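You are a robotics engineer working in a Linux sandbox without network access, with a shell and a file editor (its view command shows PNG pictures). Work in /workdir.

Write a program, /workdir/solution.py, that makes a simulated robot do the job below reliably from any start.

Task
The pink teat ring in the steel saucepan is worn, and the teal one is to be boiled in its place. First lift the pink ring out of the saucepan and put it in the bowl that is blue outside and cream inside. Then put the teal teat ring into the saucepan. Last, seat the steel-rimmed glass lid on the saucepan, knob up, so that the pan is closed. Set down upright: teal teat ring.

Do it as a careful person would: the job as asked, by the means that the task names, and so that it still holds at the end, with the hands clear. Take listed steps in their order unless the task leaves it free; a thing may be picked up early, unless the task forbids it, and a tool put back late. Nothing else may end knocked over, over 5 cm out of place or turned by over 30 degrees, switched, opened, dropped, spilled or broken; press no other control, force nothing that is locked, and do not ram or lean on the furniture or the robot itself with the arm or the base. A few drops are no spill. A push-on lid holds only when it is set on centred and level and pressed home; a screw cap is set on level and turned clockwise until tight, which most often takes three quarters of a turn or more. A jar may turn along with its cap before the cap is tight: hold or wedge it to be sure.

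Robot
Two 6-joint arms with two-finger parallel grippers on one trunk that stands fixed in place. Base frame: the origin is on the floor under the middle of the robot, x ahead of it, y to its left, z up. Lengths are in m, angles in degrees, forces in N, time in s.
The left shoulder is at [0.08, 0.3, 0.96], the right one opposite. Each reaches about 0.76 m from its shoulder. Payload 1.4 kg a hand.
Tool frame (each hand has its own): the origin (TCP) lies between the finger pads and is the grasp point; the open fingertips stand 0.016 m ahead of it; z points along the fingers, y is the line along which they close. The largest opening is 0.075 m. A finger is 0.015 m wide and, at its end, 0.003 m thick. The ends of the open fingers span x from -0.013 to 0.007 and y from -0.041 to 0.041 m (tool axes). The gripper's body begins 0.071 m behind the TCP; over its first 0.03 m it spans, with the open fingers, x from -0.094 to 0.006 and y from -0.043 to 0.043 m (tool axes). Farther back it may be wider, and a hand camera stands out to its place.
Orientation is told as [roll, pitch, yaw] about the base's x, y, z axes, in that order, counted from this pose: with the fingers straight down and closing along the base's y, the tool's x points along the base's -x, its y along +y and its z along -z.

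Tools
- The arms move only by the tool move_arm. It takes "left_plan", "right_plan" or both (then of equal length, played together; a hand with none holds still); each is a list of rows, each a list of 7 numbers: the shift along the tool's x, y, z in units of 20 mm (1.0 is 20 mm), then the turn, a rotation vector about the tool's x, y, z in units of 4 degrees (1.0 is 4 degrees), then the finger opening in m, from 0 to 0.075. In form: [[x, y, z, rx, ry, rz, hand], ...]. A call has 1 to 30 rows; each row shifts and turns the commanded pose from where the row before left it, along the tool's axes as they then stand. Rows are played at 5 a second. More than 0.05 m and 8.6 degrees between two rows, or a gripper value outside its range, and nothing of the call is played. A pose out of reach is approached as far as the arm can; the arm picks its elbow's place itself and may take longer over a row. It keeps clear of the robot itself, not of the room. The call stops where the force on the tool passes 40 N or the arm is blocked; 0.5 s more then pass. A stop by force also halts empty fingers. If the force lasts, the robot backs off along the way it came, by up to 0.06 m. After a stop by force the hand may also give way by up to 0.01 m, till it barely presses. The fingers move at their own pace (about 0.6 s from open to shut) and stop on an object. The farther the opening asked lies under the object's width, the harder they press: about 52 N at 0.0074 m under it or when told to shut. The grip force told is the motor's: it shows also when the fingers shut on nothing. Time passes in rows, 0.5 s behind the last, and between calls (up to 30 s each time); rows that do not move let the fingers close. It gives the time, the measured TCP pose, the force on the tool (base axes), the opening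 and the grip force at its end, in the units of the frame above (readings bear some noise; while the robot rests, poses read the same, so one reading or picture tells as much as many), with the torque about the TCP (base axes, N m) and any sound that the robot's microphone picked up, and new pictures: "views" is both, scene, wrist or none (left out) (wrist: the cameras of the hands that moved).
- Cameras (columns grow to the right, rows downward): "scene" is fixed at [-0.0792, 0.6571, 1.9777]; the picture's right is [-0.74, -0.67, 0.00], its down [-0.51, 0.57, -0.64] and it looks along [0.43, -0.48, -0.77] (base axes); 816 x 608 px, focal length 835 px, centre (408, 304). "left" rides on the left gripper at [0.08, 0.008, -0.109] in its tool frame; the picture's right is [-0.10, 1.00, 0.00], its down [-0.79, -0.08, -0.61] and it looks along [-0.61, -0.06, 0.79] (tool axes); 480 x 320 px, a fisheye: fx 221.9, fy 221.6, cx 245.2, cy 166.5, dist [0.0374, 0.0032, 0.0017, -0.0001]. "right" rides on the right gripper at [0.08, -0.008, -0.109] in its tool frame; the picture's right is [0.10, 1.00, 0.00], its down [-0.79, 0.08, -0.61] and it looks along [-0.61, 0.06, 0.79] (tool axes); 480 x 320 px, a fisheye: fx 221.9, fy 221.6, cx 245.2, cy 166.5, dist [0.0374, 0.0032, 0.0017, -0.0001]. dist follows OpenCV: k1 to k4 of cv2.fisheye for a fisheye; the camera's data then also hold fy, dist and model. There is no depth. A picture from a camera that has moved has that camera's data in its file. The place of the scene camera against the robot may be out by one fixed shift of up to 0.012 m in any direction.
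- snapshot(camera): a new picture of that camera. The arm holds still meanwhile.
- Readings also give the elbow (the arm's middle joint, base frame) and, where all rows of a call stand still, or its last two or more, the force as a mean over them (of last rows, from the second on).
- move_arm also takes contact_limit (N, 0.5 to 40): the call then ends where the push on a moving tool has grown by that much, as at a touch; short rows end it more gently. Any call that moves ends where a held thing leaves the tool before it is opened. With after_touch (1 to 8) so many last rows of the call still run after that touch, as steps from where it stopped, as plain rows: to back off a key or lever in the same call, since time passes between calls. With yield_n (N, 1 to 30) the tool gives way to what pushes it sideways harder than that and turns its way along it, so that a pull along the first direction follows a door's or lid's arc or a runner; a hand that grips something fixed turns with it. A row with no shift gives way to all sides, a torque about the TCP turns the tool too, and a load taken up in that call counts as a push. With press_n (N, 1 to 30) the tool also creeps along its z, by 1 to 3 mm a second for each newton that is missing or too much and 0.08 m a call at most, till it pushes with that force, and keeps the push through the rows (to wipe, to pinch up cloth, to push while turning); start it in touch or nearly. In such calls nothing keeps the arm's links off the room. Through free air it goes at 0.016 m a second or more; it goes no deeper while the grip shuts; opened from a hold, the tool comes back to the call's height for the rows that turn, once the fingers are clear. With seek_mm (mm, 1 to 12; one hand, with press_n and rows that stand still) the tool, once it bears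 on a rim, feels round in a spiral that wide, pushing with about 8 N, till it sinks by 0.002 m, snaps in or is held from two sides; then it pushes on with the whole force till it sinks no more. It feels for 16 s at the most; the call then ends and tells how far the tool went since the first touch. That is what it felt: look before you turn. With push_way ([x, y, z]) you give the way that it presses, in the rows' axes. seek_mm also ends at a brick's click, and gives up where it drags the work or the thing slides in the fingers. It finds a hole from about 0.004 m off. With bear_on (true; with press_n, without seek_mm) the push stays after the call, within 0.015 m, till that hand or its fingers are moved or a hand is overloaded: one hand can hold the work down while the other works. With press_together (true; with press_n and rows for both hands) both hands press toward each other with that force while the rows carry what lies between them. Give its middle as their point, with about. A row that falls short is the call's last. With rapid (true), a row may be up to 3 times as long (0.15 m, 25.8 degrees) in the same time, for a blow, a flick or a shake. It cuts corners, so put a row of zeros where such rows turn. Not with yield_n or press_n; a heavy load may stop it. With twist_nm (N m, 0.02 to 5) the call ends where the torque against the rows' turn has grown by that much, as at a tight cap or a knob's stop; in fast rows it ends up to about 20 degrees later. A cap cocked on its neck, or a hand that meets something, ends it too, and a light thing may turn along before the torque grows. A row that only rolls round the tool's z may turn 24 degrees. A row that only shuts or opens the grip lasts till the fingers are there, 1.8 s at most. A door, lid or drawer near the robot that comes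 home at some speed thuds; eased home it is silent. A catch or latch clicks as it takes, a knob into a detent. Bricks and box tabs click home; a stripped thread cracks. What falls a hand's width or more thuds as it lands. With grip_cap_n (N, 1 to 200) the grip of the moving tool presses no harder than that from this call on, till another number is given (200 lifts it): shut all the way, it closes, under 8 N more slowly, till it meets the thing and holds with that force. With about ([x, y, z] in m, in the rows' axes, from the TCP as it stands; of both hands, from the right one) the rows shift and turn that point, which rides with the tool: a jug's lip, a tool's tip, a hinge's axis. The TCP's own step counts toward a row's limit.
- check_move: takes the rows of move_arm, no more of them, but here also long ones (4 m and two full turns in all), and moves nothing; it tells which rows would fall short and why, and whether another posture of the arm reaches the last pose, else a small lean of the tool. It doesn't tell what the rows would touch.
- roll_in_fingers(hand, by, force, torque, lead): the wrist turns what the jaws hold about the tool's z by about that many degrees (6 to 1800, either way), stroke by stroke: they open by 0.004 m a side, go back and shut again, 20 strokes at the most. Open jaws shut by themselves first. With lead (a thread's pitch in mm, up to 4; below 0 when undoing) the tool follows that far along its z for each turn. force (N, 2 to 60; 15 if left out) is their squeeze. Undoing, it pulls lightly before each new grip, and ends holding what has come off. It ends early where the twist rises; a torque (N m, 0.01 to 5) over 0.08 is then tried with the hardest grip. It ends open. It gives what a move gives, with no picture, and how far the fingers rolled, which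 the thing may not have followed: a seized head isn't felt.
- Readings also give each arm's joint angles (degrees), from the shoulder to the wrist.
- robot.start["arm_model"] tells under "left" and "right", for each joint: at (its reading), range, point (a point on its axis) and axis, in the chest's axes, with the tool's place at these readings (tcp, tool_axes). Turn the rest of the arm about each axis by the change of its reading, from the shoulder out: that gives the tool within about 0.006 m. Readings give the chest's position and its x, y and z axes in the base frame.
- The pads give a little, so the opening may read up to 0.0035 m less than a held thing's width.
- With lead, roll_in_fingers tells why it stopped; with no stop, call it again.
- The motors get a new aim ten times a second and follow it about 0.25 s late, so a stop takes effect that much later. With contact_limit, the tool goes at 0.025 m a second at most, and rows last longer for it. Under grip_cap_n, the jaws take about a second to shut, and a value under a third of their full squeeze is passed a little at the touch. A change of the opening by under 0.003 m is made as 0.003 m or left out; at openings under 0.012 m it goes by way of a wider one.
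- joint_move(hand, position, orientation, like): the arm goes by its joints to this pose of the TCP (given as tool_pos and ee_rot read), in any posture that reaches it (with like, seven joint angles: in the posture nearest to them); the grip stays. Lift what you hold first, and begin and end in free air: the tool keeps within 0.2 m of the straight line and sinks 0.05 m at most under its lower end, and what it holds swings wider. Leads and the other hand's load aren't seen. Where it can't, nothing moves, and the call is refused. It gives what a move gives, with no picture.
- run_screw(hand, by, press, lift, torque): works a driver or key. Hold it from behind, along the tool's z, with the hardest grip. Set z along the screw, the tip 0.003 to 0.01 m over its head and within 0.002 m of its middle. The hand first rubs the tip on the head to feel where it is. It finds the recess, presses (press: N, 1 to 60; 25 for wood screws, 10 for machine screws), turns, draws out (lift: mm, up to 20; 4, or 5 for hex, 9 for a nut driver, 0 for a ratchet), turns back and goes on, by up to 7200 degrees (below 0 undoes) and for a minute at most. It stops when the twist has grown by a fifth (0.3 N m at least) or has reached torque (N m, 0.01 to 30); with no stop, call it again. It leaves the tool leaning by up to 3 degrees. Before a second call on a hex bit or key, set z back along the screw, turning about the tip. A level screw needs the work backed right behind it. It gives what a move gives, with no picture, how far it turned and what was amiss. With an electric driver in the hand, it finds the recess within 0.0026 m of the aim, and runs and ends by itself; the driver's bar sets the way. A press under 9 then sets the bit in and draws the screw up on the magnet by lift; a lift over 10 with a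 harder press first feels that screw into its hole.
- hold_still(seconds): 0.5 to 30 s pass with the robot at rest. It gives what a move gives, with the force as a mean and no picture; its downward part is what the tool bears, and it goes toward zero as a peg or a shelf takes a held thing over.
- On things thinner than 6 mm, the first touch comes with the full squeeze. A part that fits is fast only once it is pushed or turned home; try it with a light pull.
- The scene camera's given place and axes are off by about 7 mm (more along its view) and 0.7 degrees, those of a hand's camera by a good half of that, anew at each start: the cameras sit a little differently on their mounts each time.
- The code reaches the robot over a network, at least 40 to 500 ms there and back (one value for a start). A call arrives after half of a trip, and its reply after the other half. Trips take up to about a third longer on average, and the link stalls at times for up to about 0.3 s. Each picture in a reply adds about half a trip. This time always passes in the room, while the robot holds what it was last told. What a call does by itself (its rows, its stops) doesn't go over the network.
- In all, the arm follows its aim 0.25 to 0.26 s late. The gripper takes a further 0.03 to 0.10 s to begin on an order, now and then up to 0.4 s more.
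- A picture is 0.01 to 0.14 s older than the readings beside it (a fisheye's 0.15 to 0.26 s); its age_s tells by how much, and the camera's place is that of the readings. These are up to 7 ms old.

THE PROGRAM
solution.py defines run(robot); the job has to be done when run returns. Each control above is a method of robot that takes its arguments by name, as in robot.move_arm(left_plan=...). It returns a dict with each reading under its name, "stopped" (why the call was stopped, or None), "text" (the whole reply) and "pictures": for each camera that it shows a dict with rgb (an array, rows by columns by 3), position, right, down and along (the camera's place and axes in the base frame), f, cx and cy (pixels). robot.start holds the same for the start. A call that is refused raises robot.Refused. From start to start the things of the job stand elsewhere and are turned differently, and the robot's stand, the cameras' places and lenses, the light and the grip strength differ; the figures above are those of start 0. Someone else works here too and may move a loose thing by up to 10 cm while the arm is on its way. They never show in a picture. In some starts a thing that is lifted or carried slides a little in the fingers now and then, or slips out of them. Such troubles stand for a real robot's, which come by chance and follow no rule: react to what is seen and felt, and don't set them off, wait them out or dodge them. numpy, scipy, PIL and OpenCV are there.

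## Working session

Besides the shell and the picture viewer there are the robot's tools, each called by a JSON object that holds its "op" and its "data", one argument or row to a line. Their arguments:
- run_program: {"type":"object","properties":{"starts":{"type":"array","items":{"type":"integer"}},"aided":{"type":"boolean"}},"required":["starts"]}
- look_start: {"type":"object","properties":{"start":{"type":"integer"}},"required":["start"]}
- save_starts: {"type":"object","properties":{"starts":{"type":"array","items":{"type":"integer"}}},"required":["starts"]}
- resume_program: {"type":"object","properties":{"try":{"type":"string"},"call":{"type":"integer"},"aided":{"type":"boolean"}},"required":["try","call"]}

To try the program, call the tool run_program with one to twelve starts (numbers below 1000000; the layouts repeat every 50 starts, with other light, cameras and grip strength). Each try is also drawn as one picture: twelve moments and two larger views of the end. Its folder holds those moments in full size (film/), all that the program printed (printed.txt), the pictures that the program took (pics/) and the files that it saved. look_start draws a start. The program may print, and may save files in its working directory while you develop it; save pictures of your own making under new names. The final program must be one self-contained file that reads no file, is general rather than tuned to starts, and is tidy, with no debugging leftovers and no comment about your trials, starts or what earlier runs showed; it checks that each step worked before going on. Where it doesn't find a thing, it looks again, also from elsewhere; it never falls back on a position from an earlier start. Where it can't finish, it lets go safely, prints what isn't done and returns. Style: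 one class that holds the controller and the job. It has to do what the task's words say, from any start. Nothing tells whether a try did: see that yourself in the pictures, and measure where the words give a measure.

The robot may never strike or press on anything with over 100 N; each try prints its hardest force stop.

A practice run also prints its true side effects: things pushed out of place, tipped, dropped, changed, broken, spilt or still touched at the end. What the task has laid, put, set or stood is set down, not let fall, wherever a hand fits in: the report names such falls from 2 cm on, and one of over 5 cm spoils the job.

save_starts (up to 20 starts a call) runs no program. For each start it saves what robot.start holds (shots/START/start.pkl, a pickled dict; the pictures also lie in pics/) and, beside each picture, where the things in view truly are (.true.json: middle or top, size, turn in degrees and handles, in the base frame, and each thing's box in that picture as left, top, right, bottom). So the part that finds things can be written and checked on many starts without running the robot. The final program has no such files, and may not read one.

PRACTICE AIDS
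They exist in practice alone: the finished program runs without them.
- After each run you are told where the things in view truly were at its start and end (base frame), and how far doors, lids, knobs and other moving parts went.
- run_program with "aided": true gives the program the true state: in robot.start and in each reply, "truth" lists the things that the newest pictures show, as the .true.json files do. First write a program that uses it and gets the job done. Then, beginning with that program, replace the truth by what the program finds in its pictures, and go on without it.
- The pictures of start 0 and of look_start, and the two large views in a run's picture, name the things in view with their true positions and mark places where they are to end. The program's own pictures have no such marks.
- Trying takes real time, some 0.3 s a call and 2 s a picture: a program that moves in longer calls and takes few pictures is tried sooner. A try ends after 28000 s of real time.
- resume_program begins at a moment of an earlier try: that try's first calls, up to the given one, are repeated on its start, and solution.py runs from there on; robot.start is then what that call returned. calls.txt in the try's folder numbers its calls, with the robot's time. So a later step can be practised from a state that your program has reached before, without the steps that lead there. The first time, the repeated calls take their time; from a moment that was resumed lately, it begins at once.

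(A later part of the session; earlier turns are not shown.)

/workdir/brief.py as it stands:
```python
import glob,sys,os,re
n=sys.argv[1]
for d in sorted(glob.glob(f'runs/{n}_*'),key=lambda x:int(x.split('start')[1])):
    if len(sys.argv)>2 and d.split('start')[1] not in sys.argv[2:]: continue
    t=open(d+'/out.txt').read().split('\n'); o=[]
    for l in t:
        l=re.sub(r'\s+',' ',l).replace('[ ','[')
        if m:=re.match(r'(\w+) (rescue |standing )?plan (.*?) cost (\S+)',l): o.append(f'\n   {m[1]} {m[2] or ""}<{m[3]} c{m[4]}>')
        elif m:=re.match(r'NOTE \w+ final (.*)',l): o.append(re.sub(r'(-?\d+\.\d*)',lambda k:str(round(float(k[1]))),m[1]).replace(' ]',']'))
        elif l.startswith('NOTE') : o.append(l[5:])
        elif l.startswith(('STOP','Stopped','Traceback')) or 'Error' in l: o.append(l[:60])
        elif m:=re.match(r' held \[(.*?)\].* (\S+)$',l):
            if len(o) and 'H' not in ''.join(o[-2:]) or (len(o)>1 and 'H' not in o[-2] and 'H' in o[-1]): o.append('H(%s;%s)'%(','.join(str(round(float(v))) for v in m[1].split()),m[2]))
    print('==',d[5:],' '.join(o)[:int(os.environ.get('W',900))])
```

{"op": "run_program", "data": {
  "starts": [403,404,406,407],
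  "aided": true
}}

```text
start 403: the program ran to its end; ended at 276 s after 163 calls; force stops 0; side effects: none; picture: runs/026_start403/film.png
truly, at the start (base frame, m): teat ring middle [0.5, 0.08, 0.881], turned -90.0 degrees; cereal bowl middle [0.447, -0.253, 0.884], turned 177.0 degrees; teat ring middle [0.704, 0.226, 0.876], turned 159.0 degrees; saucepan middle [0.583, 0.08, 0.899], turned 0.0 degrees; saucepan lid middle [0.449, 0.336, 0.879], turned -51.0 degrees; top drawer middle [0.549, 0.247, 0.706], slid to 0.0 (shut 0.0, open 0.38); kitchen scale tare button middle [0.632, -0.329, 0.869], slid to -0.0 (shut 0.0, open 0.002); kitchen scale middle [0.715, -0.27, 0.859], turned -87.0 degrees; pan cupboard left door middle [0.369, -0.236, 0.454], turned to 0.0 degrees (shut 0.0, open 100.0)
truly, at the end (base frame, m): teat ring middle [0.471, -0.253, 0.892], turned -132.0 degrees; cereal bowl middle [0.447, -0.253, 0.884], turned 177.0 degrees; teat ring middle [0.497, 0.08, 0.881], turned 140.0 degrees; saucepan middle [0.583, 0.079, 0.899], turned 0.0 degrees; saucepan lid middle [0.5, 0.079, 0.965], turned -83.0 degrees; kitchen scale tare button middle [0.632, -0.329, 0.869], slid to -0.0 (shut 0.0, open 0.002)
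truly, parts that move: top drawer slides from 0 (shut) to 380 (open) mm: 0 at the start, 0 to 0 on the way, 0 at the end; kitchen scale tare button slides from 0 (shut) to 2 (open) mm: -0 at the start, -0 to -0 on the way, -0 at the end; pan cupboard left door turns from 0 (shut) to 100 (open) degrees: 0 at the start, 0 to 0 on the way, 0 at the end; microwave door turns from 0 (shut) to 100 (open) degrees: 0 at the start, 0 to 0 on the way, 0 at the end; kettle switch turns from 0 (shut) to 14 (open) degrees: 0 at the start, 0 to 0 on the way, 0 at the end; middle drawer slides from 0 (shut) to 380 (open) mm: 0 at the start, 0 to 0 on the way, 0 at the end

start 404: the program ran to its end; ended at 302 s after 156 calls; force stops 0; side effects: none; picture: runs/026_start404/film.png
truly, at the start (base frame, m): teat ring middle [0.5, 0.03, 0.881], turned -90.0 degrees; cereal bowl middle [0.457, -0.201, 0.884], turned -62.0 degrees; teat ring middle [0.699, 0.263, 0.876], turned -115.0 degrees; saucepan middle [0.583, 0.03, 0.899], turned 0.0 degrees; saucepan lid middle [0.47, 0.368, 0.879], turned -48.0 degrees; top drawer middle [0.549, 0.197, 0.706], slid to 0.0 (shut 0.0, open 0.38); kitchen scale tare button middle [0.632, -0.379, 0.869], slid to -0.0 (shut 0.0, open 0.002); kitchen scale middle [0.715, -0.32, 0.859], turned -87.0 degrees; pan cupboard left door middle [0.369, -0.286, 0.454], turned to 0.0 degrees (shut 0.0, open 100.0); teat cover middle [0.637, 0.583, 0.875], turned -90.0 degrees
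truly, at the end (base frame, m): teat ring middle [0.439, -0.261, 0.873], turned -39.0 degrees; cereal bowl middle [0.426, -0.262, 0.884], turned -59.0 degrees; teat ring middle [0.507, 0.042, 0.881], turned -142.0 degrees; saucepan middle [0.589, 0.039, 0.899], turned 1.0 degrees; saucepan lid middle [0.506, 0.037, 0.965], turned -88.0 degrees; kitchen scale tare button middle [0.632, -0.379, 0.869], slid to -0.0 (shut 0.0, open 0.002)
truly, parts that move: top drawer slides from 0 (shut) to 380 (open) mm: 0 at the start, 0 to 0 on the way, 0 at the end; kitchen scale tare button slides from 0 (shut) to 2 (open) mm: -0 at the start, -0 to -0 on the way, -0 at the end; pan cupboard left door turns from 0 (shut) to 100 (open) degrees: 0 at the start, 0 to 0 on the way, 0 at the end; kettle switch turns from 0 (shut) to 14 (open) degrees: 0 at the start, 0 to 0 on the way, 0 at the end; kettle lid turns from 0 (shut) to 85 (open) degrees: -0 at the start, -0 to -0 on the way, -0 at the end

start 406: the program ran to its end; ended at 310 s after 184 calls; force stops 0; side effects: none; picture: runs/026_start406/film.png
truly, at the start (base frame, m): teat ring middle [0.5, 0.08, 0.881], turned -90.0 degrees; cereal bowl middle [0.418, -0.237, 0.884], turned 16.0 degrees; teat ring middle [0.699, 0.328, 0.876], turned -87.0 degrees; saucepan middle [0.583, 0.08, 0.899], turned 0.0 degrees; saucepan lid middle [0.467, 0.425, 0.879], turned 163.0 degrees; kitchen scale tare button middle [0.632, -0.329, 0.869], slid to -0.0 (shut 0.0, open 0.002); kitchen scale middle [0.715, -0.27, 0.859], turned -87.0 degrees; spare teat cover middle [0.8, 0.3, 0.875], turned -90.0 degrees; microwave door middle [0.668, -0.584, 0.991], turned to 0.0 degrees (shut 0.0, open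 100.0); teat cover middle [0.637, 0.633, 0.875], turned -90.0 degrees; middle drawer middle [0.539, 0.247, 0.478], slid to 0.0 (shut 0.0, open 0.38); pan cupboard left door middle [0.369, -0.236, 0.454], turned to 0.0 degrees (shut 0.0, open 100.0)
truly, at the end (base frame, m): teat ring middle [0.42, -0.237, 0.884], turned -121.0 degrees; cereal bowl middle [0.418, -0.237, 0.884], turned 16.0 degrees; teat ring middle [0.499, 0.08, 0.881], turned -6.0 degrees; saucepan middle [0.583, 0.08, 0.899], turned 0.0 degrees; saucepan lid middle [0.499, 0.08, 0.965], turned 117.0 degrees; kitchen scale tare button middle [0.632, -0.329, 0.869], slid to -0.0 (shut 0.0, open 0.002)
truly, parts that move: kitchen scale tare button slides from 0 (shut) to 2 (open) mm: -0 at the start, -0 to -0 on the way, -0 at the end; microwave door turns from 0 (shut) to 100 (open) degrees: 0 at the start, 0 to 0 on the way, 0 at the end; middle drawer slides from 0 (shut) to 380 (open) mm: 0 at the start, 0 to 0 on the way, 0 at the end; pan cupboard left door turns from 0 (shut) to 100 (open) degrees: 0 at the start, 0 to 0 on the way, 0 at the end; top drawer slides from 0 (shut) to 380 (open) mm: 0 at the start, 0 to 0 on the way, 0 at the end; kettle lid turns from 0 (shut) to 85 (open) degrees: -0 at the start, -0 to -0 on the way, -0 at the end; kettle switch turns from 0 (shut) to 14 (open) degrees: 0 at the start, 0 to 0 on the way, 0 at the end

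start 407: the program ran to its end; ended at 197 s after 130 calls; force stops 0; side effects: spare ring was dropped, not set down; teat ring was let fall 14 cm into its place; picture: runs/026_start407/film.png
truly, at the start (base frame, m): teat ring middle [0.55, -0.02, 0.881], turned -90.0 degrees; cereal bowl middle [0.477, -0.294, 0.884], turned -128.0 degrees; teat ring middle [0.727, 0.206, 0.876], turned 3.0 degrees; saucepan middle [0.633, -0.02, 0.899], turned 0.0 degrees; saucepan lid middle [0.48, 0.235, 0.879], turned -111.0 degrees; top drawer middle [0.599, 0.147, 0.706], slid to 0.0 (shut 0.0, open 0.38); teat cover middle [0.687, 0.533, 0.875], turned -90.0 degrees; pan cupboard left door middle [0.419, -0.336, 0.454], turned to 0.0 degrees (shut 0.0, open 100.0)
truly, at the end (base frame, m): teat ring middle [0.46, -0.305, 0.873], turned 86.0 degrees; cereal bowl middle [0.477, -0.294, 0.884], turned -128.0 degrees; teat ring middle [0.547, -0.016, 0.881], turned -23.0 degrees; saucepan middle [0.633, -0.02, 0.899], turned 0.0 degrees; saucepan lid middle [0.55, -0.021, 0.965], turned -136.0 degrees
truly, parts that move: top drawer slides from 0 (shut) to 380 (open) mm: 0 at the start, 0 to 0 on the way, 0 at the end; pan cupboard left door turns from 0 (shut) to 100 (open) degrees: 0 at the start, 0 to 0 on the way, 0 at the end; kitchen scale tare button slides from 0 (shut) to 2 (open) mm: -0 at the start, -0 to -0 on the way, -0 at the end; kettle switch turns from 0 (shut) to 14 (open) degrees: 0 at the start, 0 to 0 on the way, 0 at the end; kettle lid turns from 0 (shut) to 85 (open) degrees: -0 at the start, -0 to -0 on the way, -0 at the end; middle drawer slides from 0 (shut) to 380 (open) mm: 0 at the start, 0 to 0 on the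 way, 0 at the end
```

```bash
cd /workdir && W=2500 python brief.py 026; cat runs/026_start404/out.txt | cut -c1-170 | head -120
```

```text
== 026_start403 
   pink <0.0 34.0 0.0 c3.4> [1 1 3] forced drop ['pink', 'lift', 0.7] [0.4668, 0.0498, 0.9894] STOPPED 31 forced: the held thing left the tool lost pink 
   pink <10.0 24.0 10.0 c74.2> [2 -1 1] 
   teal <0.0 46.0 0.0 c10.6> [1 0 4] [-6 0 -2] [2 1 -3] H(-1,0,1;0.0104) H(-1,0,2;0.0104) 
   lid <0.0 28.0 0.0 c2.8> [-4 0 2] [4 0 0] [2 0 0] H(1,0,8;0.0401) STOPPED 129 stopped in row 6 (left hand): the held thing lef lost lid 
   lid <0.0 28.0 0.0 c2.8> [-4 0 1] [-2 0 0] H(0,0,6;0.0401) H(0,0,6;0.0401)
== 026_start404 
   pink <0.0 30.0 0.0 c3.0> [-1 0 2] H(3,0,8;0.0101) forced drop ['pink', 'lower', 0.5] [0.4256, -0.1119, 1.036] STOPPED 33 forced: the held thing left the tool lost pink 
   pink rescue <collar [-6.] [132.] left 80.0 c1.5> 
   pink rescue <dome [-6.] [140.] left 88.0 c15.6> [-2 0 8] [0 2 7] [4 8 0] [2 6 0] [0 1 0] H(-4,0,10;0.0455) H(-4,0,10;0.0455) 
   teal <0.0 44.0 0.0 c10.4> [-4 -2 2] [2 -2 0] H(0,0,5;0.0107) H(-1,0,7;0.0107) 
   lid <0.0 34.0 0.0 c3.4> [-7 0 2] [0 0 0] H(4,0,6;0.0403) H(4,0,6;0.0403)
== 026_start406 
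   pink <0.0 34.0 0.0 c3.4> [-1 0 1] H(2,-1,6;0.0107) H(2,-1,6;0.0107) 
   teal <0.0 42.0 0.0 c8.3> [-4 0 1] [1 0 -1] H(0,0,2;0.0105) H(0,0,3;0.0103) forced drop ['teal', 'lower', 0.4] [0.5611, 0.2325, 1.0412] STOPPED 71 forced: the held thing left the tool lost teal 
   teal rescue <collar [0.] [64.] left 21.0 c7.8> 
   teal rescue <dome [0.] [68.] left 25.0 c21.5> [0 -1 4] [0 0 -2] H(4,-1,7;0.0454) 
   teal standing <[0.44 0.249 0.866] 120.0 -30.0 c11.3> 
   teal <0.0 18.0 0.0 c1.8> [-1 1 2] H(-2,1,7;0.0111) H(-2,0,6;0.0111) 
   lid <0.0 26.0 0.0 c2.6> [-5 -1 1] [1 0 0] H(4,0,7;0.0401) STOPPED 150 stopped in row 7 (left hand): the held thing lef lost lid 
   lid <0.0 26.0 0.0 c2.6> [-7 0 0] [2 0 -1] H(2,0,6;0.0401) H(2,0,6;0.0401)
== 026_start407 
   pink <0.0 32.0 0.0 c3.2> [0 3 4] [1 1 -4] H(3,0,3;0.0103) forced drop ['pink', 'lower', 0.95] [0.4197, -0.2797, 1.0378] STOPPED 35 forced: the held thing left the tool lost pink 
   pink rescue <collar [-30.] [60.] left 17.0 cinf> 
   pink rescue <dome [-30.] [60.] left 17.0 cinf> 
   pink rescue <collar [-30.] [60.] left 17.0 cinf> 
   pink rescue <dome [-30.] [60.] left 17.0 cinf> 
   pink rescue <collar [-30.] [60.] left 17.0 cinf> 
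   pink rescue <dome [-30.] [60.] left 17.0 cinf> 
   pink rescue <collar [-30.] [60.] left 17.0 cinf> 
   pink rescue <dome [-30.] [60.] left 17.0 cinf> 
   pink rescue <collar [-30.] [60.] left 17.0 cinf> 
   pink rescue <dome [-30.] [60.] left 17.0 cinf> 
   pink rescue <collar [-30.] [60.] left 17.0 cinf> 
   pink rescue <dome [-30.] [60.] left 17.0 cinf> 
   teal <0.0 54.0 0.0 c11.4> [-4 2 3] [4 2 0] [-4 2 -2] [-1 1 -1] H(0,0,6;0.0101) H(0,0,8;0.0101) 
   lid <0.0 48.0 0.0 c4.8> [-6 0 2] [1 0 1] H(2,0,7;0.0399) H(2,0,7;0.0399)
locate bowl 0.0 True s0.95 [  5.   13.8 -10.4] [0. 0. 1.]
locate bowl 0.0 True s1.07 [-0.  -0.1 -0. ] [0. 0. 1.]
locate pan 0.0 True s0.97 [  4.6   7.  -15.1] [0. 0. 1.]
locate pan 0.0 True s1.07 [ 0.  -0.2  0.1] [0. 0. 1.]
locate pink 0.0 True s1.14 [-0.3 -0.5  0.2] [0. 0. 1.]
check pink [ 41.2 229.4  -2.6] 0.0
pink plan 0.0 30.0 0.0 cost 3.0 reach 0.0217 room 0.0237
pink 0.07 True s1.06 [ 0.6 -2.4  0.5] [0. 0. 1.] err [ 0.9 -1.   0.6]
pink 0.042 False s0.00 [-0.1  0.   0.9] [0. 0. 1.] err [-2.3 -1.9 -0.8]
pink 0.018 False s0.00 [0.1 0.1 0.1] [0. 0. 1.] err [0.1 0.1 0.7]
pink 0.002 False s0.00 [0.3 0.  0.2] [0. 0. 1.] err [-0.1  0.1 -0.2]
NOTE pink final [-0.7 -0.3  2.2]
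  held not seen
  held [ 2.9 -0.2  8.5] [-28.   -0.7 -49.7] s0.96 0.0101
pink release 0.0 30.0 0.0 cost 0.0 reach 0.1200 room 0.0320 off 0.9
pink release 0.0 30.0 0.0 cost 0.0 reach 0.1200 room 0.0320 off 0.9
NOTE forced drop ['pink', 'lower', 0.5] [0.4256, -0.1119, 1.036]
STOPPED 33 forced: the held thing left the tool
NOTE lost pink
locate pink 0.0 True s0.99 [-1.3 16.9  0. ] [ 0.13  0.88 -0.45]
locate pink 0.0 True s0.99 [-0.1 -0.1 -0. ] [ 0.13  0.88 -0.45]
check pink [-30.4 111.4  20.8] 116.7
pink rescue plan collar [-6.] [132.] left 80.0 cost 1.5 reach 0.0436 room 0.0176
pink rescue plan dome [-6.] [140.] left 88.0 cost 15.6 reach 0.0575 room 0.0154
pink 0.07 True s0.93 [ 0.5 -0.7  2.4] [ 0.13  0.88 -0.45] err [ 1.6 -0.  -2. ]
pink 0.042 True s0.94 [-0.2  0.4  1.3] [ 0.11  0.89 -0.45] err [ 0.9 -1.1  7. ]
pink 0.018 False s0.00 [0. 0. 0.] [ 0.11  0.89 -0.45] err [-0.5  0.3 -0.5]
pink 0.002 False s0.00 [0. 0. 0.] [ 0.11  0.89 -0.45] err [-1.2 -2.8  5.6]
NOTE pink final [-1.6 -0.5  8.4]
pink 0.0 False s0.00 [0. 0. 0.] [ 0.11  0.89 -0.45] err [ 0.9 -1.9  7. ]
NOTE pink final [0.1 2.  7.1]
pink 0.0 False s0.00 [0. 0. 0.] [ 0.11  0.89 -0.45] err [8.  2.8 2.1]
NOTE pink final [ 3.9  8.1 -0.1]
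pink 0.0 False s0.00 [0. 0. 0.] [ 0.11  0.89 -0.45] err [5.9 1.1 1.2]
NOTE pink final [ 1.7  5.8 -0.1]
pink 0.0 False s0.00 [0. 0. 0.] [ 0.11  0.89 -0.45] err [ 1.4 -0.4 -0.1]
NOTE pink final [-0.4  1.3 -0.2]
  held [-3.9  0.1  9.7] [-40.    1.8  40.6] s0.97 0.0455
  held [-3.9  0.1  9.8] [-39.9   1.4  40.7] s0.97 0.0455
pink release 0.0 14.0 0.0 cost 48.8 reach 0.0534 room 0.0155 off 121.6
pink release 0.0 14.0 0.0 cost 48.8 reach 0.0534 room 0.0155 off 121.6
  held [-3.9 -0.1  9.8] [-37.6   2.2  42.8] s0.97 0.0455
put 0.13 True s1.00 [-30.6 -64.4   2.4] err [ 2.3  2.1 -3.8]
pink release 0.0 12.0 0.0 cost 47.4 reach 0.0684 room 0.0173 off 126.7
pink release 0.0 12.0 0.0 cost 47.4 reach 0.0684 room 0.0173 off 126.7
  held [-4.   0.1  9.8] [-36.4   4.2  43.7] s0.97 0.0455
put 0.13 True s1.05 [-7.9  1.8 -3.1] err [ 1.3  0.5 -0.8]
  held [-3.9  0.1  9.9] [-37.8   2.1  42.6] s0.97 0.0455
put 0.07 True s0.70 [ 11.7   6.9 -13. ] err [-0.7 -0.9 -0.1]
pink release 0.0 10.0 0.0 cost 47.3 reach 0.0764 room 0.0183 off 128.4
  held [-4.1  0.1  9.7] [-38.5   3.2  41.9] s0.97 0.0455
locate bowl 0.0 True s0.97 [-8.6 -5.6 14.3] [0. 0. 1.]
  held [-4.1  0.1  9.7] [-38.1   3.6  42.3] s0.96 0.0455
locate bowl 0.0 True s1.06 [-0.1 -0.  -0.1] [0. 0. 1.]
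pink release 0.0 10.0 0.0 cost 47.3 reach 0.0681 room 0.0179 off 127.9
  held [-4.   0.   9.8] [-36.1   3.1  44. ] s0.97 0.0455
put 0.13 True s1.04 [-2.2 -2.  -1.1] err [ 3.9  4.3 -2.6]
  held [-3.8  0.1  9.9] [-36.3   2.7  43.9] s0.97 0.0455
put 0.07 True s0.81 [3.9 1.7 2. ] err [-2.1 -2.1  0.3]
  held [-3.9  0.1  9.9] [-37.8   2.6  42.6] s0.96 0.0455
put 0.042 True s0.93 [-0.5  1.8  0.3] err [-0.6 -1.9  5.9]
down 0.018 err [ 1.2 -0.8  1.4]
down -0.003 err [-0.1  0.7  0.1]
locate pink 0.0 True s0.92 [-7.2 -4.7 25. ] [ 0.86  0.14 -0.48]
locate pink 0.0 True s0.92 [-0.1  0.   0.1] [ 0.86  0.15 -0.48]
check pink [-11.   -4.3  26.5] 118.7
locate pan 0.0 True s1.00 [-0.1 11.9  3.6] [0. 0. 1.]
locate pan 0.0 True s1.10 [0.  0.1 0. ] [0. 0. 1.]
locate lid 0.0 True s0.95 [-1.5 15.6 -7.7] [0. 0. 1.]
locate lid 0.0 True s1.02 [ 0.1 -0.1  0.3] [0. 0. 1.]
locate teal 0.0 True s1.11 [-1.1 10.8 -9.4] [0. 0. 1.]
locate teal 0.0 True s1.11 [-0.1  0.1 -0. ] [0. 0. 1.]
check teal [190.7 226.1  -5. ] 0.0
teal plan 0.0 44.0 0.0 cost 10.4 reach 0.0190 room 0.0531
teal 0.07 True s1.14 [ 6.  -1.4 -2. ] [0. 0. 1.] err [ 4.8 -0.3  5.7]
teal 0.042 True s1.15 [ 0.6 -0.1  0.1] [0. 0. 1.] err [-2.6  1.2 -4. ]
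teal 0.018 True s1.16 [-1.2 -1.5  0.4] [0. 0. 1.] err [3.1 0.2 2.1]
teal 0.002 True s1.16 [ 0.3 -0.8  0.4] [0. 0. 1.] err [-2.2  1.  -2.4]
NOTE teal final [-3.6 -1.7  2.2]
teal 0.0 True s1.16 [-0.2 -1.2  0.2] [0. 0. 1.] err [1.1 0.6 1.4]
NOTE teal final [ 1.9 -1.9  0.1]
  held [-0.3 -0.3  4.8] [-41.5   0.  -39.1] s0.95 0.0107
  held [-0.9 -0.1  6.6] [-42.8   0.7 -37.6] s0.95 0.0107
teal release 0.0 42.0 0.0 cost 1.1 reach 0.1005 room 0.0167 off 6.8
teal release 0.0 42.0 0.0 cost 1.1 reach 0.1005 room 0.0167 off 6.8
  held [-1.7 -0.   7.7] [-43.9   0.8 -36.3] s0.94 0.0107
put 0.13 True s1.10 [ 1.5  1.2 -0.3] err [ 1.9 -2.   7.4]
  held [-2.8 -0.8  8.6] [-44.9   0.3 -35.1] s0.88 0.0107
put 0.07 True s1.07 [ 1.2  0.6 -0.2] err [-3.1  1.6  6.7]
  held not seen
put 0.042 True s0.95 [-0.2 -1.6  0.2] err [-4.5  1.6 -5.2]
down 0.018 err [ 0.4  0.6 -0. ]
down -0.003 err [ 0.4 -0.4  1.9]
locate teal 0.0 True s1.09 [-1.6  2.8  0. ] [0. 0. 1.]
locate teal 0.0 True s1.09 [-0.   0.1  0.1] [0. 0. 1.]
check teal [ 0.6  3.1 -0.1] 0.0
locate lid 0.0 True s1.07 [ 1.1 -1.3 -0.6] [0. 0. 1.]
check lid [-35.  333.1 -90.4] 0.0
lid plan 0.0 34.0 0.0 cost 3.4 reach 0.1429 room 0.0544
lid 0.07 True s0.90 [ 0.9 -0.9  0.7] [0. 0. 1.] err [0.4 1.2 5.7]
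lid 0.042 True s0.80 [ 0.2 -2.2  0.7] [0. 0. 1.] err [ 0.4  1.  -0.1]
lid 0.018 True s0.67 [ 0.5 -0.7  0.7] [0. 0. 1.] err [-0.7 -0.4 -0.1]
lid 0.002 True s0.63 [ 0.9 -0.1  0.2] [0. 0. 1.] err [-4.3 -1.2 -4.6]
NOTE lid final [-7.1  0.3  1.6]
lid 0.0 True s0.61 [ 0.2 -0.4  0.1] [0. 0. 1.] err [0.2 0.  0.5]
NOTE lid final [ 0.5 -0.5  0.3]
  held [ 3.6 -0.   6.1] [-33.8   0.5 -45.9] s0.61 0.0403
  held [ 3.6 -0.   6.1] [-33.7   0.4 -46. ] s0.67 0.0403
lid release 0.0 36.0 0.0 cost 0.1 reach 0.0241 room 0.0639 off 0.5
lid release 0.0 36.0 0.0 cost 0.1 reach 0.0241 room 0.0639 off 0.5
  held [ 3.5 -0.   6.1] [-33.8   0.4 -45.9] s0.71 0.0403
put 0.05 True s1.00 [-1.1 -0.3  0.3] err [1.3 5.  4.3]
down 0.028 err [ 1.3 -1.4 -8. ]
down 0.012 err [-0.5  0.1 -4.1]
down -0.003 err [ 2.  -2.4  3.7]
locate lid 0.0 True s0.86 [ 1.1 -0.4  0.6] [ 0.01 -0.01  1.  ]
check lid [ 1.1 -0.4  0.6] 0.7
```

{"op": "run_program", "data": {
  "starts": [600,601,602,603,604,605,607,608,609,610,611,612],
  "aided": true
}}

```text
start 600: the program ran to its end; ended at 214 s after 113 calls; force stops 0; side effects: none; picture: runs/027_start600/film.png
truly, at the start (base frame, m): teat ring middle [0.55, 0.08, 0.881], turned -90.0 degrees; cereal bowl middle [0.507, -0.217, 0.884], turned 0.0 degrees; teat ring middle [0.802, 0.216, 0.876], turned -11.0 degrees; saucepan middle [0.633, 0.08, 0.899], turned 0.0 degrees; saucepan lid middle [0.62, 0.315, 0.879], turned -136.0 degrees; top drawer middle [0.599, 0.247, 0.706], slid to 0.0 (shut 0.0, open 0.38); teat cover middle [0.687, 0.633, 0.875], turned -90.0 degrees; pan cupboard left door middle [0.419, -0.236, 0.454], turned to 0.0 degrees (shut 0.0, open 100.0)
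truly, at the end (base frame, m): teat ring middle [0.511, -0.217, 0.884], turned -117.0 degrees; cereal bowl middle [0.507, -0.217, 0.884], turned 0.0 degrees; teat ring middle [0.545, 0.086, 0.881], turned -44.0 degrees; saucepan middle [0.633, 0.08, 0.899], turned 0.0 degrees; saucepan lid middle [0.551, 0.079, 0.965], turned -162.0 degrees
truly, parts that move: top drawer slides from 0 (shut) to 380 (open) mm: 0 at the start, 0 to 0 on the way, 0 at the end; pan cupboard left door turns from 0 (shut) to 100 (open) degrees: 0 at the start, 0 to 0 on the way, 0 at the end; kitchen scale tare button slides from 0 (shut) to 2 (open) mm: -0 at the start, -0 to -0 on the way, -0 at the end; microwave door turns from 0 (shut) to 100 (open) degrees: 0 at the start, 0 to 0 on the way, 0 at the end; kettle switch turns from 0 (shut) to 14 (open) degrees: 0 at the start, 0 to 0 on the way, 0 at the end; middle drawer slides from 0 (shut) to 380 (open) mm: 0 at the start, 0 to 0 on the way, 0 at the end

start 601: the program ran to its end; ended at 171 s after 118 calls; force stops 0; side effects: none; picture: runs/027_start601/film.png
truly, at the start (base frame, m): teat ring middle [0.5, -0.02, 0.881], turned -90.0 degrees; cereal bowl middle [0.448, -0.312, 0.884], turned 78.0 degrees; teat ring middle [0.676, 0.262, 0.876], turned -87.0 degrees; saucepan middle [0.583, -0.02, 0.899], turned 0.0 degrees; saucepan lid middle [0.483, 0.284, 0.879], turned -41.0 degrees; top drawer middle [0.549, 0.147, 0.706], slid to 0.0 (shut 0.0, open 0.38); teat cover middle [0.637, 0.533, 0.875], turned -90.0 degrees; kitchen scale tare button middle [0.632, -0.429, 0.869], slid to -0.0 (shut 0.0, open 0.002); kitchen scale middle [0.715, -0.37, 0.859], turned -87.0 degrees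; spare teat cover middle [0.8, 0.2, 0.875], turned -90.0 degrees; pan cupboard left door middle [0.369, -0.336, 0.454], turned to 0.0 degrees (shut 0.0, open 100.0)
truly, at the end (base frame, m): teat ring middle [0.452, -0.312, 0.884], turned -122.0 degrees; cereal bowl middle [0.448, -0.312, 0.884], turned 78.0 degrees; teat ring middle [0.496, -0.019, 0.881], turned -118.0 degrees; saucepan middle [0.583, -0.02, 0.899], turned 0.0 degrees; saucepan lid middle [0.5, -0.02, 0.965], turned -77.0 degrees; kitchen scale tare button middle [0.632, -0.429, 0.869], slid to -0.0 (shut 0.0, open 0.002)
truly, parts that move: top drawer slides from 0 (shut) to 380 (open) mm: 0 at the start, 0 to 0 on the way, 0 at the end; kitchen scale tare button slides from 0 (shut) to 2 (open) mm: -0 at the start, -0 to -0 on the way, -0 at the end; pan cupboard left door turns from 0 (shut) to 100 (open) degrees: 0 at the start, 0 to 0 on the way, 0 at the end; microwave door turns from 0 (shut) to 100 (open) degrees: 0 at the start, 0 to 0 on the way, 0 at the end; kettle switch turns from 0 (shut) to 14 (open) degrees: 0 at the start, 0 to 0 on the way, 0 at the end; kettle lid turns from 0 (shut) to 85 (open) degrees: -0 at the start, -0 to -0 on the way, -0 at the end

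start 602: the program ran to its end; ended at 165 s after 114 calls; force stops 0; side effects: none; picture: runs/027_start602/film.png
truly, at the start (base frame, m): teat ring middle [0.5, 0.08, 0.881], turned -90.0 degrees; cereal bowl middle [0.471, -0.2, 0.884], turned -7.0 degrees; teat ring middle [0.698, 0.275, 0.876], turned -25.0 degrees; saucepan middle [0.583, 0.08, 0.899], turned 0.0 degrees; saucepan lid middle [0.527, 0.292, 0.879], turned -76.0 degrees; top drawer middle [0.549, 0.247, 0.706], slid to 0.0 (shut 0.0, open 0.38); kitchen scale tare button middle [0.632, -0.329, 0.869], slid to -0.0 (shut 0.0, open 0.002); teat cover middle [0.637, 0.633, 0.875], turned -90.0 degrees; kitchen scale middle [0.715, -0.27, 0.859], turned -87.0 degrees; middle drawer middle [0.539, 0.247, 0.478], slid to 0.0 (shut 0.0, open 0.38); pan cupboard left door middle [0.369, -0.236, 0.454], turned to 0.0 degrees (shut 0.0, open 100.0)
truly, at the end (base frame, m): teat ring middle [0.472, -0.201, 0.884], turned -117.0 degrees; cereal bowl middle [0.471, -0.2, 0.884], turned -7.0 degrees; teat ring middle [0.497, 0.08, 0.881], turned -27.0 degrees; saucepan middle [0.583, 0.08, 0.899], turned 0.0 degrees; saucepan lid middle [0.5, 0.081, 0.966], turned -101.0 degrees; kitchen scale tare button middle [0.632, -0.329, 0.869], slid to -0.0 (shut 0.0, open 0.002)
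truly, parts that move: top drawer slides from 0 (shut) to 380 (open) mm: 0 at the start, 0 to 0 on the way, 0 at the end; kitchen scale tare button slides from 0 (shut) to 2 (open) mm: -0 at the start, -0 to -0 on the way, -0 at the end; middle drawer slides from 0 (shut) to 380 (open) mm: 0 at the start, 0 to 0 on the way, 0 at the end; pan cupboard left door turns from 0 (shut) to 100 (open) degrees: 0 at the start, 0 to 0 on the way, 0 at the end; microwave door turns from 0 (shut) to 100 (open) degrees: 0 at the start, 0 to 0 on the way, 0 at the end; kettle switch turns from 0 (shut) to 14 (open) degrees: 0 at the start, 0 to 0 on the way, 0 at the end; kettle lid turns from 0 (shut) to 85 (open) degrees: -0 at the start, -0 to -0 on the way, -0 at the end

start 603: the program ran to its end; ended at 171 s after 113 calls; force stops 0; side effects: none; picture: runs/027_start603/film.png
truly, at the start (base frame, m): teat ring middle [0.5, 0.08, 0.881], turned -90.0 degrees; cereal bowl middle [0.447, -0.253, 0.884], turned 177.0 degrees; teat ring middle [0.704, 0.226, 0.876], turned 159.0 degrees; saucepan middle [0.583, 0.08, 0.899], turned 0.0 degrees; saucepan lid middle [0.449, 0.336, 0.879], turned -51.0 degrees; top drawer middle [0.549, 0.247, 0.706], slid to 0.0 (shut 0.0, open 0.38); kitchen scale tare button middle [0.632, -0.329, 0.869], slid to -0.0 (shut 0.0, open 0.002); kitchen scale middle [0.715, -0.27, 0.859], turned -87.0 degrees; pan cupboard left door middle [0.369, -0.236, 0.454], turned to 0.0 degrees (shut 0.0, open 100.0)
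truly, at the end (base frame, m): teat ring middle [0.449, -0.253, 0.884], turned -124.0 degrees; cereal bowl middle [0.447, -0.253, 0.884], turned 177.0 degrees; teat ring middle [0.499, 0.08, 0.881], turned 139.0 degrees; saucepan middle [0.583, 0.08, 0.899], turned 0.0 degrees; saucepan lid middle [0.499, 0.079, 0.965], turned -83.0 degrees; kitchen scale tare button middle [0.632, -0.329, 0.869], slid to -0.0 (shut 0.0, open 0.002)
truly, parts that move: top drawer slides from 0 (shut) to 380 (open) mm: 0 at the start, 0 to 0 on the way, 0 at the end; kitchen scale tare button slides from 0 (shut) to 2 (open) mm: -0 at the start, -0 to -0 on the way, -0 at the end; pan cupboard left door turns from 0 (shut) to 100 (open) degrees: 0 at the start, 0 to 0 on the way, 0 at the end; microwave door turns from 0 (shut) to 100 (open) degrees: 0 at the start, 0 to 0 on the way, 0 at the end; kettle switch turns from 0 (shut) to 14 (open) degrees: 0 at the start, 0 to 0 on the way, 0 at the end; middle drawer slides from 0 (shut) to 380 (open) mm: 0 at the start, 0 to 0 on the way, 0 at the end

start 604: the program ran to its end; ended at 183 s after 112 calls; force stops 0; side effects: none; picture: runs/027_start604/film.png
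truly, at the start (base frame, m): teat ring middle [0.5, 0.03, 0.881], turned -90.0 degrees; cereal bowl middle [0.457, -0.201, 0.884], turned -62.0 degrees; teat ring middle [0.699, 0.263, 0.876], turned -115.0 degrees; saucepan middle [0.583, 0.03, 0.899], turned 0.0 degrees; saucepan lid middle [0.47, 0.368, 0.879], turned -48.0 degrees; top drawer middle [0.549, 0.197, 0.706], slid to 0.0 (shut 0.0, open 0.38); kitchen scale tare button middle [0.632, -0.379, 0.869], slid to -0.0 (shut 0.0, open 0.002); kitchen scale middle [0.715, -0.32, 0.859], turned -87.0 degrees; teat cover middle [0.637, 0.583, 0.875], turned -90.0 degrees; pan cupboard left door middle [0.369, -0.286, 0.454], turned to 0.0 degrees (shut 0.0, open 100.0)
truly, at the end (base frame, m): teat ring middle [0.458, -0.2, 0.884], turned -113.0 degrees; cereal bowl middle [0.457, -0.201, 0.884], turned -62.0 degrees; teat ring middle [0.499, 0.035, 0.881], turned -146.0 degrees; saucepan middle [0.583, 0.03, 0.899], turned 0.0 degrees; saucepan lid middle [0.5, 0.029, 0.966], turned -89.0 degrees; kitchen scale tare button middle [0.632, -0.379, 0.869], slid to -0.0 (shut 0.0, open 0.002)
truly, parts that move: top drawer slides from 0 (shut) to 380 (open) mm: 0 at the start, 0 to 0 on the way, 0 at the end; kitchen scale tare button slides from 0 (shut) to 2 (open) mm: -0 at the start, -0 to -0 on the way, -0 at the end; pan cupboard left door turns from 0 (shut) to 100 (open) degrees: 0 at the start, 0 to 0 on the way, 0 at the end; kettle switch turns from 0 (shut) to 14 (open) degrees: 0 at the start, 0 to 0 on the way, 0 at the end; kettle lid turns from 0 (shut) to 85 (open) degrees: -0 at the start, -0 to -0 on the way, -0 at the end

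start 605: the program ran to its end; ended at 177 s after 111 calls; force stops 0; side effects: none; picture: runs/027_start605/film.png
truly, at the start (base frame, m): teat ring middle [0.55, 0.08, 0.881], turned -90.0 degrees; cereal bowl middle [0.465, -0.27, 0.884], turned 75.0 degrees; teat ring middle [0.718, 0.251, 0.876], turned -14.0 degrees; saucepan middle [0.633, 0.08, 0.899], turned 0.0 degrees; saucepan lid middle [0.547, 0.371, 0.879], turned -111.0 degrees; top drawer middle [0.599, 0.247, 0.706], slid to 0.0 (shut 0.0, open 0.38); kitchen scale tare button middle [0.682, -0.329, 0.869], slid to -0.0 (shut 0.0, open 0.002); teat cover middle [0.687, 0.633, 0.875], turned -90.0 degrees; pan cupboard left door middle [0.419, -0.236, 0.454], turned to 0.0 degrees (shut 0.0, open 100.0)
truly, at the end (base frame, m): teat ring middle [0.469, -0.268, 0.884], turned -124.0 degrees; cereal bowl middle [0.465, -0.27, 0.884], turned 75.0 degrees; teat ring middle [0.548, 0.083, 0.881], turned -33.0 degrees; saucepan middle [0.633, 0.08, 0.899], turned 0.0 degrees; saucepan lid middle [0.55, 0.081, 0.965], turned -147.0 degrees
truly, parts that move: top drawer slides from 0 (shut) to 380 (open) mm: 0 at the start, 0 to 0 on the way, 0 at the end; kitchen scale tare button slides from 0 (shut) to 2 (open) mm: -0 at the start, -0 to -0 on the way, -0 at the end; pan cupboard left door turns from 0 (shut) to 100 (open) degrees: 0 at the start, 0 to 0 on the way, 0 at the end; microwave door turns from 0 (shut) to 100 (open) degrees: 0 at the start, 0 to 0 on the way, 0 at the end; kettle switch turns from 0 (shut) to 14 (open) degrees: 0 at the start, 0 to 0 on the way, 0 at the end; middle drawer slides from 0 (shut) to 380 (open) mm: 0 at the start,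 0 to 0 on the way, 0 at the end; kettle lid turns from 0 (shut) to 85 (open) degrees: -0 at the start, -0 to -0 on the way, -0 at the end

start 607: the program ran to its end; ended at 189 s after 127 calls; force stops 0; side effects: none; picture: runs/027_start607/film.png
truly, at the start (base frame, m): teat ring middle [0.55, -0.02, 0.881], turned -90.0 degrees; cereal bowl middle [0.477, -0.294, 0.884], turned -128.0 degrees; teat ring middle [0.727, 0.206, 0.876], turned 3.0 degrees; saucepan middle [0.633, -0.02, 0.899], turned 0.0 degrees; saucepan lid middle [0.48, 0.235, 0.879], turned -111.0 degrees; top drawer middle [0.599, 0.147, 0.706], slid to 0.0 (shut 0.0, open 0.38); teat cover middle [0.687, 0.533, 0.875], turned -90.0 degrees; kitchen scale tare button middle [0.682, -0.429, 0.869], slid to -0.0 (shut 0.0, open 0.002); pan cupboard left door middle [0.419, -0.336, 0.454], turned to 0.0 degrees (shut 0.0, open 100.0)
truly, at the end (base frame, m): teat ring middle [0.477, -0.294, 0.884], turned -121.0 degrees; cereal bowl middle [0.477, -0.294, 0.884], turned -128.0 degrees; teat ring middle [0.551, -0.018, 0.881], turned -6.0 degrees; saucepan middle [0.633, -0.02, 0.899], turned 0.0 degrees; saucepan lid middle [0.551, -0.02, 0.966], turned -136.0 degrees
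truly, parts that move: top drawer slides from 0 (shut) to 380 (open) mm: 0 at the start, 0 to 0 on the way, 0 at the end; kitchen scale tare button slides from 0 (shut) to 2 (open) mm: -0 at the start, -0 to -0 on the way, -0 at the end; pan cupboard left door turns from 0 (shut) to 100 (open) degrees: 0 at the start, 0 to 0 on the way, 0 at the end; kettle switch turns from 0 (shut) to 14 (open) degrees: 0 at the start, 0 to 0 on the way, 0 at the end; kettle lid turns from 0 (shut) to 85 (open) degrees: -0 at the start, -0 to -0 on the way, -0 at the end; middle drawer slides from 0 (shut) to 380 (open) mm: 0 at the start, 0 to 0 on the way, 0 at the end

start 608: the program ran to its end; ended at 186 s after 119 calls; force stops 0; side effects: none; picture: runs/027_start608/film.png
truly, at the start (base frame, m): teat ring middle [0.5, -0.02, 0.881], turned -90.0 degrees; cereal bowl middle [0.473, -0.3, 0.884], turned -130.0 degrees; teat ring middle [0.717, 0.117, 0.876], turned 160.0 degrees; saucepan middle [0.583, -0.02, 0.899], turned 0.0 degrees; saucepan lid middle [0.501, 0.254, 0.879], turned -148.0 degrees; top drawer middle [0.549, 0.147, 0.706], slid to 0.0 (shut 0.0, open 0.38); teat cover middle [0.637, 0.533, 0.875], turned -90.0 degrees; kitchen scale tare button middle [0.632, -0.429, 0.869], slid to -0.0 (shut 0.0, open 0.002); spare teat cover middle [0.8, 0.2, 0.875], turned -90.0 degrees; kitchen scale middle [0.715, -0.37, 0.859], turned -87.0 degrees; pan cupboard left door middle [0.369, -0.336, 0.454], turned to 0.0 degrees (shut 0.0, open 100.0)
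truly, at the end (base frame, m): teat ring middle [0.474, -0.298, 0.884], turned -122.0 degrees; cereal bowl middle [0.473, -0.3, 0.884], turned -130.0 degrees; teat ring middle [0.492, -0.014, 0.881], turned 145.0 degrees; saucepan middle [0.583, -0.02, 0.899], turned 0.0 degrees; saucepan lid middle [0.499, -0.02, 0.965], turned -176.0 degrees; kitchen scale tare button middle [0.632, -0.429, 0.869], slid to -0.0 (shut 0.0, open 0.002)
truly, parts that move: top drawer slides from 0 (shut) to 380 (open) mm: 0 at the start, 0 to 0 on the way, 0 at the end; kitchen scale tare button slides from 0 (shut) to 2 (open) mm: -0 at the start, -0 to -0 on the way, -0 at the end; pan cupboard left door turns from 0 (shut) to 100 (open) degrees: 0 at the start, 0 to 0 on the way, 0 at the end; microwave door turns from 0 (shut) to 100 (open) degrees: 0 at the start, 0 to 0 on the way, 0 at the end; kettle switch turns from 0 (shut) to 14 (open) degrees: 0 at the start, 0 to 0 on the way, 0 at the end; middle drawer slides from 0 (shut) to 380 (open) mm: 0 at the start, 0 to 0 on the way, 0 at the end

start 609: the program ran to its end; ended at 205 s after 115 calls; force stops 0; side effects: none; picture: runs/027_start609/film.png
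truly, at the start (base frame, m): teat ring middle [0.5, 0.08, 0.881], turned -90.0 degrees; cereal bowl middle [0.462, -0.211, 0.884], turned -135.0 degrees; teat ring middle [0.738, 0.253, 0.876], turned -97.0 degrees; saucepan middle [0.583, 0.08, 0.899], turned 0.0 degrees; saucepan lid middle [0.572, 0.396, 0.879], turned 126.0 degrees; top drawer middle [0.549, 0.247, 0.706], slid to 0.0 (shut 0.0, open 0.38); kitchen scale tare button middle [0.632, -0.329, 0.869], slid to -0.0 (shut 0.0, open 0.002); spare teat cover middle [0.8, 0.3, 0.875], turned -90.0 degrees; kitchen scale middle [0.715, -0.27, 0.859], turned -87.0 degrees; teat cover middle [0.637, 0.633, 0.875], turned -90.0 degrees; middle drawer middle [0.539, 0.247, 0.478], slid to 0.0 (shut 0.0, open 0.38); pan cupboard left door middle [0.369, -0.236, 0.454], turned to 0.0 degrees (shut 0.0, open 100.0)
truly, at the end (base frame, m): teat ring middle [0.465, -0.211, 0.884], turned -117.0 degrees; cereal bowl middle [0.462, -0.211, 0.884], turned -135.0 degrees; teat ring middle [0.495, 0.083, 0.881], turned -118.0 degrees; saucepan middle [0.583, 0.08, 0.899], turned 0.0 degrees; saucepan lid middle [0.5, 0.081, 0.965], turned 90.0 degrees; kitchen scale tare button middle [0.632, -0.329, 0.869], slid to -0.0 (shut 0.0, open 0.002)
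truly, parts that move: top drawer slides from 0 (shut) to 380 (open) mm: 0 at the start, 0 to 0 on the way, 0 at the end; kitchen scale tare button slides from 0 (shut) to 2 (open) mm: -0 at the start, -0 to -0 on the way, -0 at the end; middle drawer slides from 0 (shut) to 380 (open) mm: 0 at the start, 0 to 0 on the way, 0 at the end; pan cupboard left door turns from 0 (shut) to 100 (open) degrees: 0 at the start, 0 to 0 on the way, 0 at the end; microwave door turns from 0 (shut) to 100 (open) degrees: 0 at the start, 0 to 0 on the way, 0 at the end; kettle switch turns from 0 (shut) to 14 (open) degrees: 0 at the start, 0 to 0 on the way, 0 at the end; kettle lid turns from 0 (shut) to 85 (open) degrees: -0 at the start, -0 to -0 on the way, -0 at the end

start 610: the program ran to its end; ended at 163 s after 112 calls; force stops 0; side effects: none; picture: runs/027_start610/film.png
truly, at the start (base frame, m): teat ring middle [0.5, 0.08, 0.881], turned -90.0 degrees; cereal bowl middle [0.403, -0.235, 0.884], turned 136.0 degrees; teat ring middle [0.637, 0.252, 0.876], turned -62.0 degrees; saucepan middle [0.583, 0.08, 0.899], turned 0.0 degrees; saucepan lid middle [0.411, 0.313, 0.879], turned 113.0 degrees; kitchen scale tare button middle [0.632, -0.329, 0.869], slid to -0.0 (shut 0.0, open 0.002); top drawer middle [0.549, 0.247, 0.706], slid to 0.0 (shut 0.0, open 0.38); kitchen scale middle [0.715, -0.27, 0.859], turned -87.0 degrees; microwave door middle [0.668, -0.584, 0.991], turned to 0.0 degrees (shut 0.0, open 100.0); pan cupboard left door middle [0.369, -0.236, 0.454], turned to 0.0 degrees (shut 0.0, open 100.0)
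truly, at the end (base frame, m): teat ring middle [0.404, -0.234, 0.884], turned -121.0 degrees; cereal bowl middle [0.403, -0.235, 0.884], turned 136.0 degrees; teat ring middle [0.495, 0.085, 0.881], turned -86.0 degrees; saucepan middle [0.583, 0.08, 0.899], turned 0.0 degrees; saucepan lid middle [0.501, 0.08, 0.966], turned 83.0 degrees; kitchen scale tare button middle [0.632, -0.329, 0.869], slid to -0.0 (shut 0.0, open 0.002)
truly, parts that move: kitchen scale tare button slides from 0 (shut) to 2 (open) mm: -0 at the start, -0 to -0 on the way, -0 at the end; top drawer slides from 0 (shut) to 380 (open) mm: 0 at the start, 0 to 0 on the way, 0 at the end; microwave door turns from 0 (shut) to 100 (open) degrees: 0 at the start, 0 to 0 on the way, 0 at the end; pan cupboard left door turns from 0 (shut) to 100 (open) degrees: 0 at the start, 0 to 0 on the way, 0 at the end; kettle switch turns from 0 (shut) to 14 (open) degrees: 0 at the start, 0 to 0 on the way, 0 at the end; middle drawer slides from 0 (shut) to 380 (open) mm: 0 at the start, 0 to 0 on the way, 0 at the end

start 611: the program ran to its end; ended at 158 s after 112 calls; force stops 0; side effects: none; picture: runs/027_start611/film.png
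truly, at the start (base frame, m): teat ring middle [0.5, 0.03, 0.881], turned -90.0 degrees; cereal bowl middle [0.454, -0.205, 0.884], turned -157.0 degrees; teat ring middle [0.682, 0.248, 0.876], turned -84.0 degrees; saucepan middle [0.583, 0.03, 0.899], turned 0.0 degrees; saucepan lid middle [0.458, 0.267, 0.879], turned -143.0 degrees; top drawer middle [0.549, 0.197, 0.706], slid to 0.0 (shut 0.0, open 0.38); kitchen scale tare button middle [0.632, -0.379, 0.869], slid to -0.0 (shut 0.0, open 0.002); kitchen scale middle [0.715, -0.32, 0.859], turned -87.0 degrees; teat cover middle [0.637, 0.583, 0.875], turned -90.0 degrees; pan cupboard left door middle [0.369, -0.286, 0.454], turned to 0.0 degrees (shut 0.0, open 100.0)
truly, at the end (base frame, m): teat ring middle [0.455, -0.206, 0.884], turned -113.0 degrees; cereal bowl middle [0.454, -0.205, 0.884], turned -157.0 degrees; teat ring middle [0.499, 0.034, 0.881], turned -113.0 degrees; saucepan middle [0.583, 0.03, 0.899], turned 0.0 degrees; saucepan lid middle [0.499, 0.03, 0.966], turned -170.0 degrees; kitchen scale tare button middle [0.632, -0.379, 0.869], slid to -0.0 (shut 0.0, open 0.002)
truly, parts that move: top drawer slides from 0 (shut) to 380 (open) mm: 0 at the start, 0 to 0 on the way, 0 at the end; kitchen scale tare button slides from 0 (shut) to 2 (open) mm: -0 at the start, -0 to -0 on the way, -0 at the end; pan cupboard left door turns from 0 (shut) to 100 (open) degrees: 0 at the start, 0 to 0 on the way, 0 at the end; kettle switch turns from 0 (shut) to 14 (open) degrees: 0 at the start, 0 to 0 on the way, 0 at the end; kettle lid turns from 0 (shut) to 85 (open) degrees: -0 at the start, -0 to -0 on the way, -0 at the end; middle drawer slides from 0 (shut) to 380 (open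) mm: 0 at the start, 0 to 0 on the way, 0 at the end

start 612: the program ran to its end; ended at 182 s after 127 calls; force stops 0; side effects: none; picture: runs/027_start612/film.png
truly, at the start (base frame, m): teat ring middle [0.5, -0.02, 0.881], turned -90.0 degrees; cereal bowl middle [0.422, -0.225, 0.884], turned 157.0 degrees; teat ring middle [0.695, 0.136, 0.876], turned -75.0 degrees; saucepan middle [0.583, -0.02, 0.899], turned 0.0 degrees; saucepan lid middle [0.423, 0.221, 0.879], turned -107.0 degrees; top drawer middle [0.549, 0.147, 0.706], slid to 0.0 (shut 0.0, open 0.38); kitchen scale middle [0.715, -0.37, 0.859], turned -87.0 degrees; teat cover middle [0.637, 0.533, 0.875], turned -90.0 degrees; microwave door middle [0.668, -0.684, 0.991], turned to 0.0 degrees (shut 0.0, open 100.0); pan cupboard left door middle [0.369, -0.336, 0.454], turned to 0.0 degrees (shut 0.0, open 100.0)
truly, at the end (base frame, m): teat ring middle [0.423, -0.226, 0.884], turned -112.0 degrees; cereal bowl middle [0.422, -0.225, 0.884], turned 157.0 degrees; teat ring middle [0.498, -0.017, 0.881], turned -97.0 degrees; saucepan middle [0.583, -0.02, 0.899], turned 0.0 degrees; saucepan lid middle [0.499, -0.021, 0.965], turned -132.0 degrees
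truly, parts that move: top drawer slides from 0 (shut) to 380 (open) mm: 0 at the start, 0 to 0 on the way, 0 at the end; microwave door turns from 0 (shut) to 100 (open) degrees: 0 at the start, 0 to 0 on the way, 0 at the end; pan cupboard left door turns from 0 (shut) to 100 (open) degrees: 0 at the start, 0 to 0 on the way, 0 at the end; kitchen scale tare button slides from 0 (shut) to 2 (open) mm: -0 at the start, -0 to -0 on the way, -0 at the end; kettle switch turns from 0 (shut) to 14 (open) degrees: 0 at the start, 0 to 0 on the way, 0 at the end; middle drawer slides from 0 (shut) to 380 (open) mm: 0 at the start, 0 to 0 on the way, 0 at the end
```

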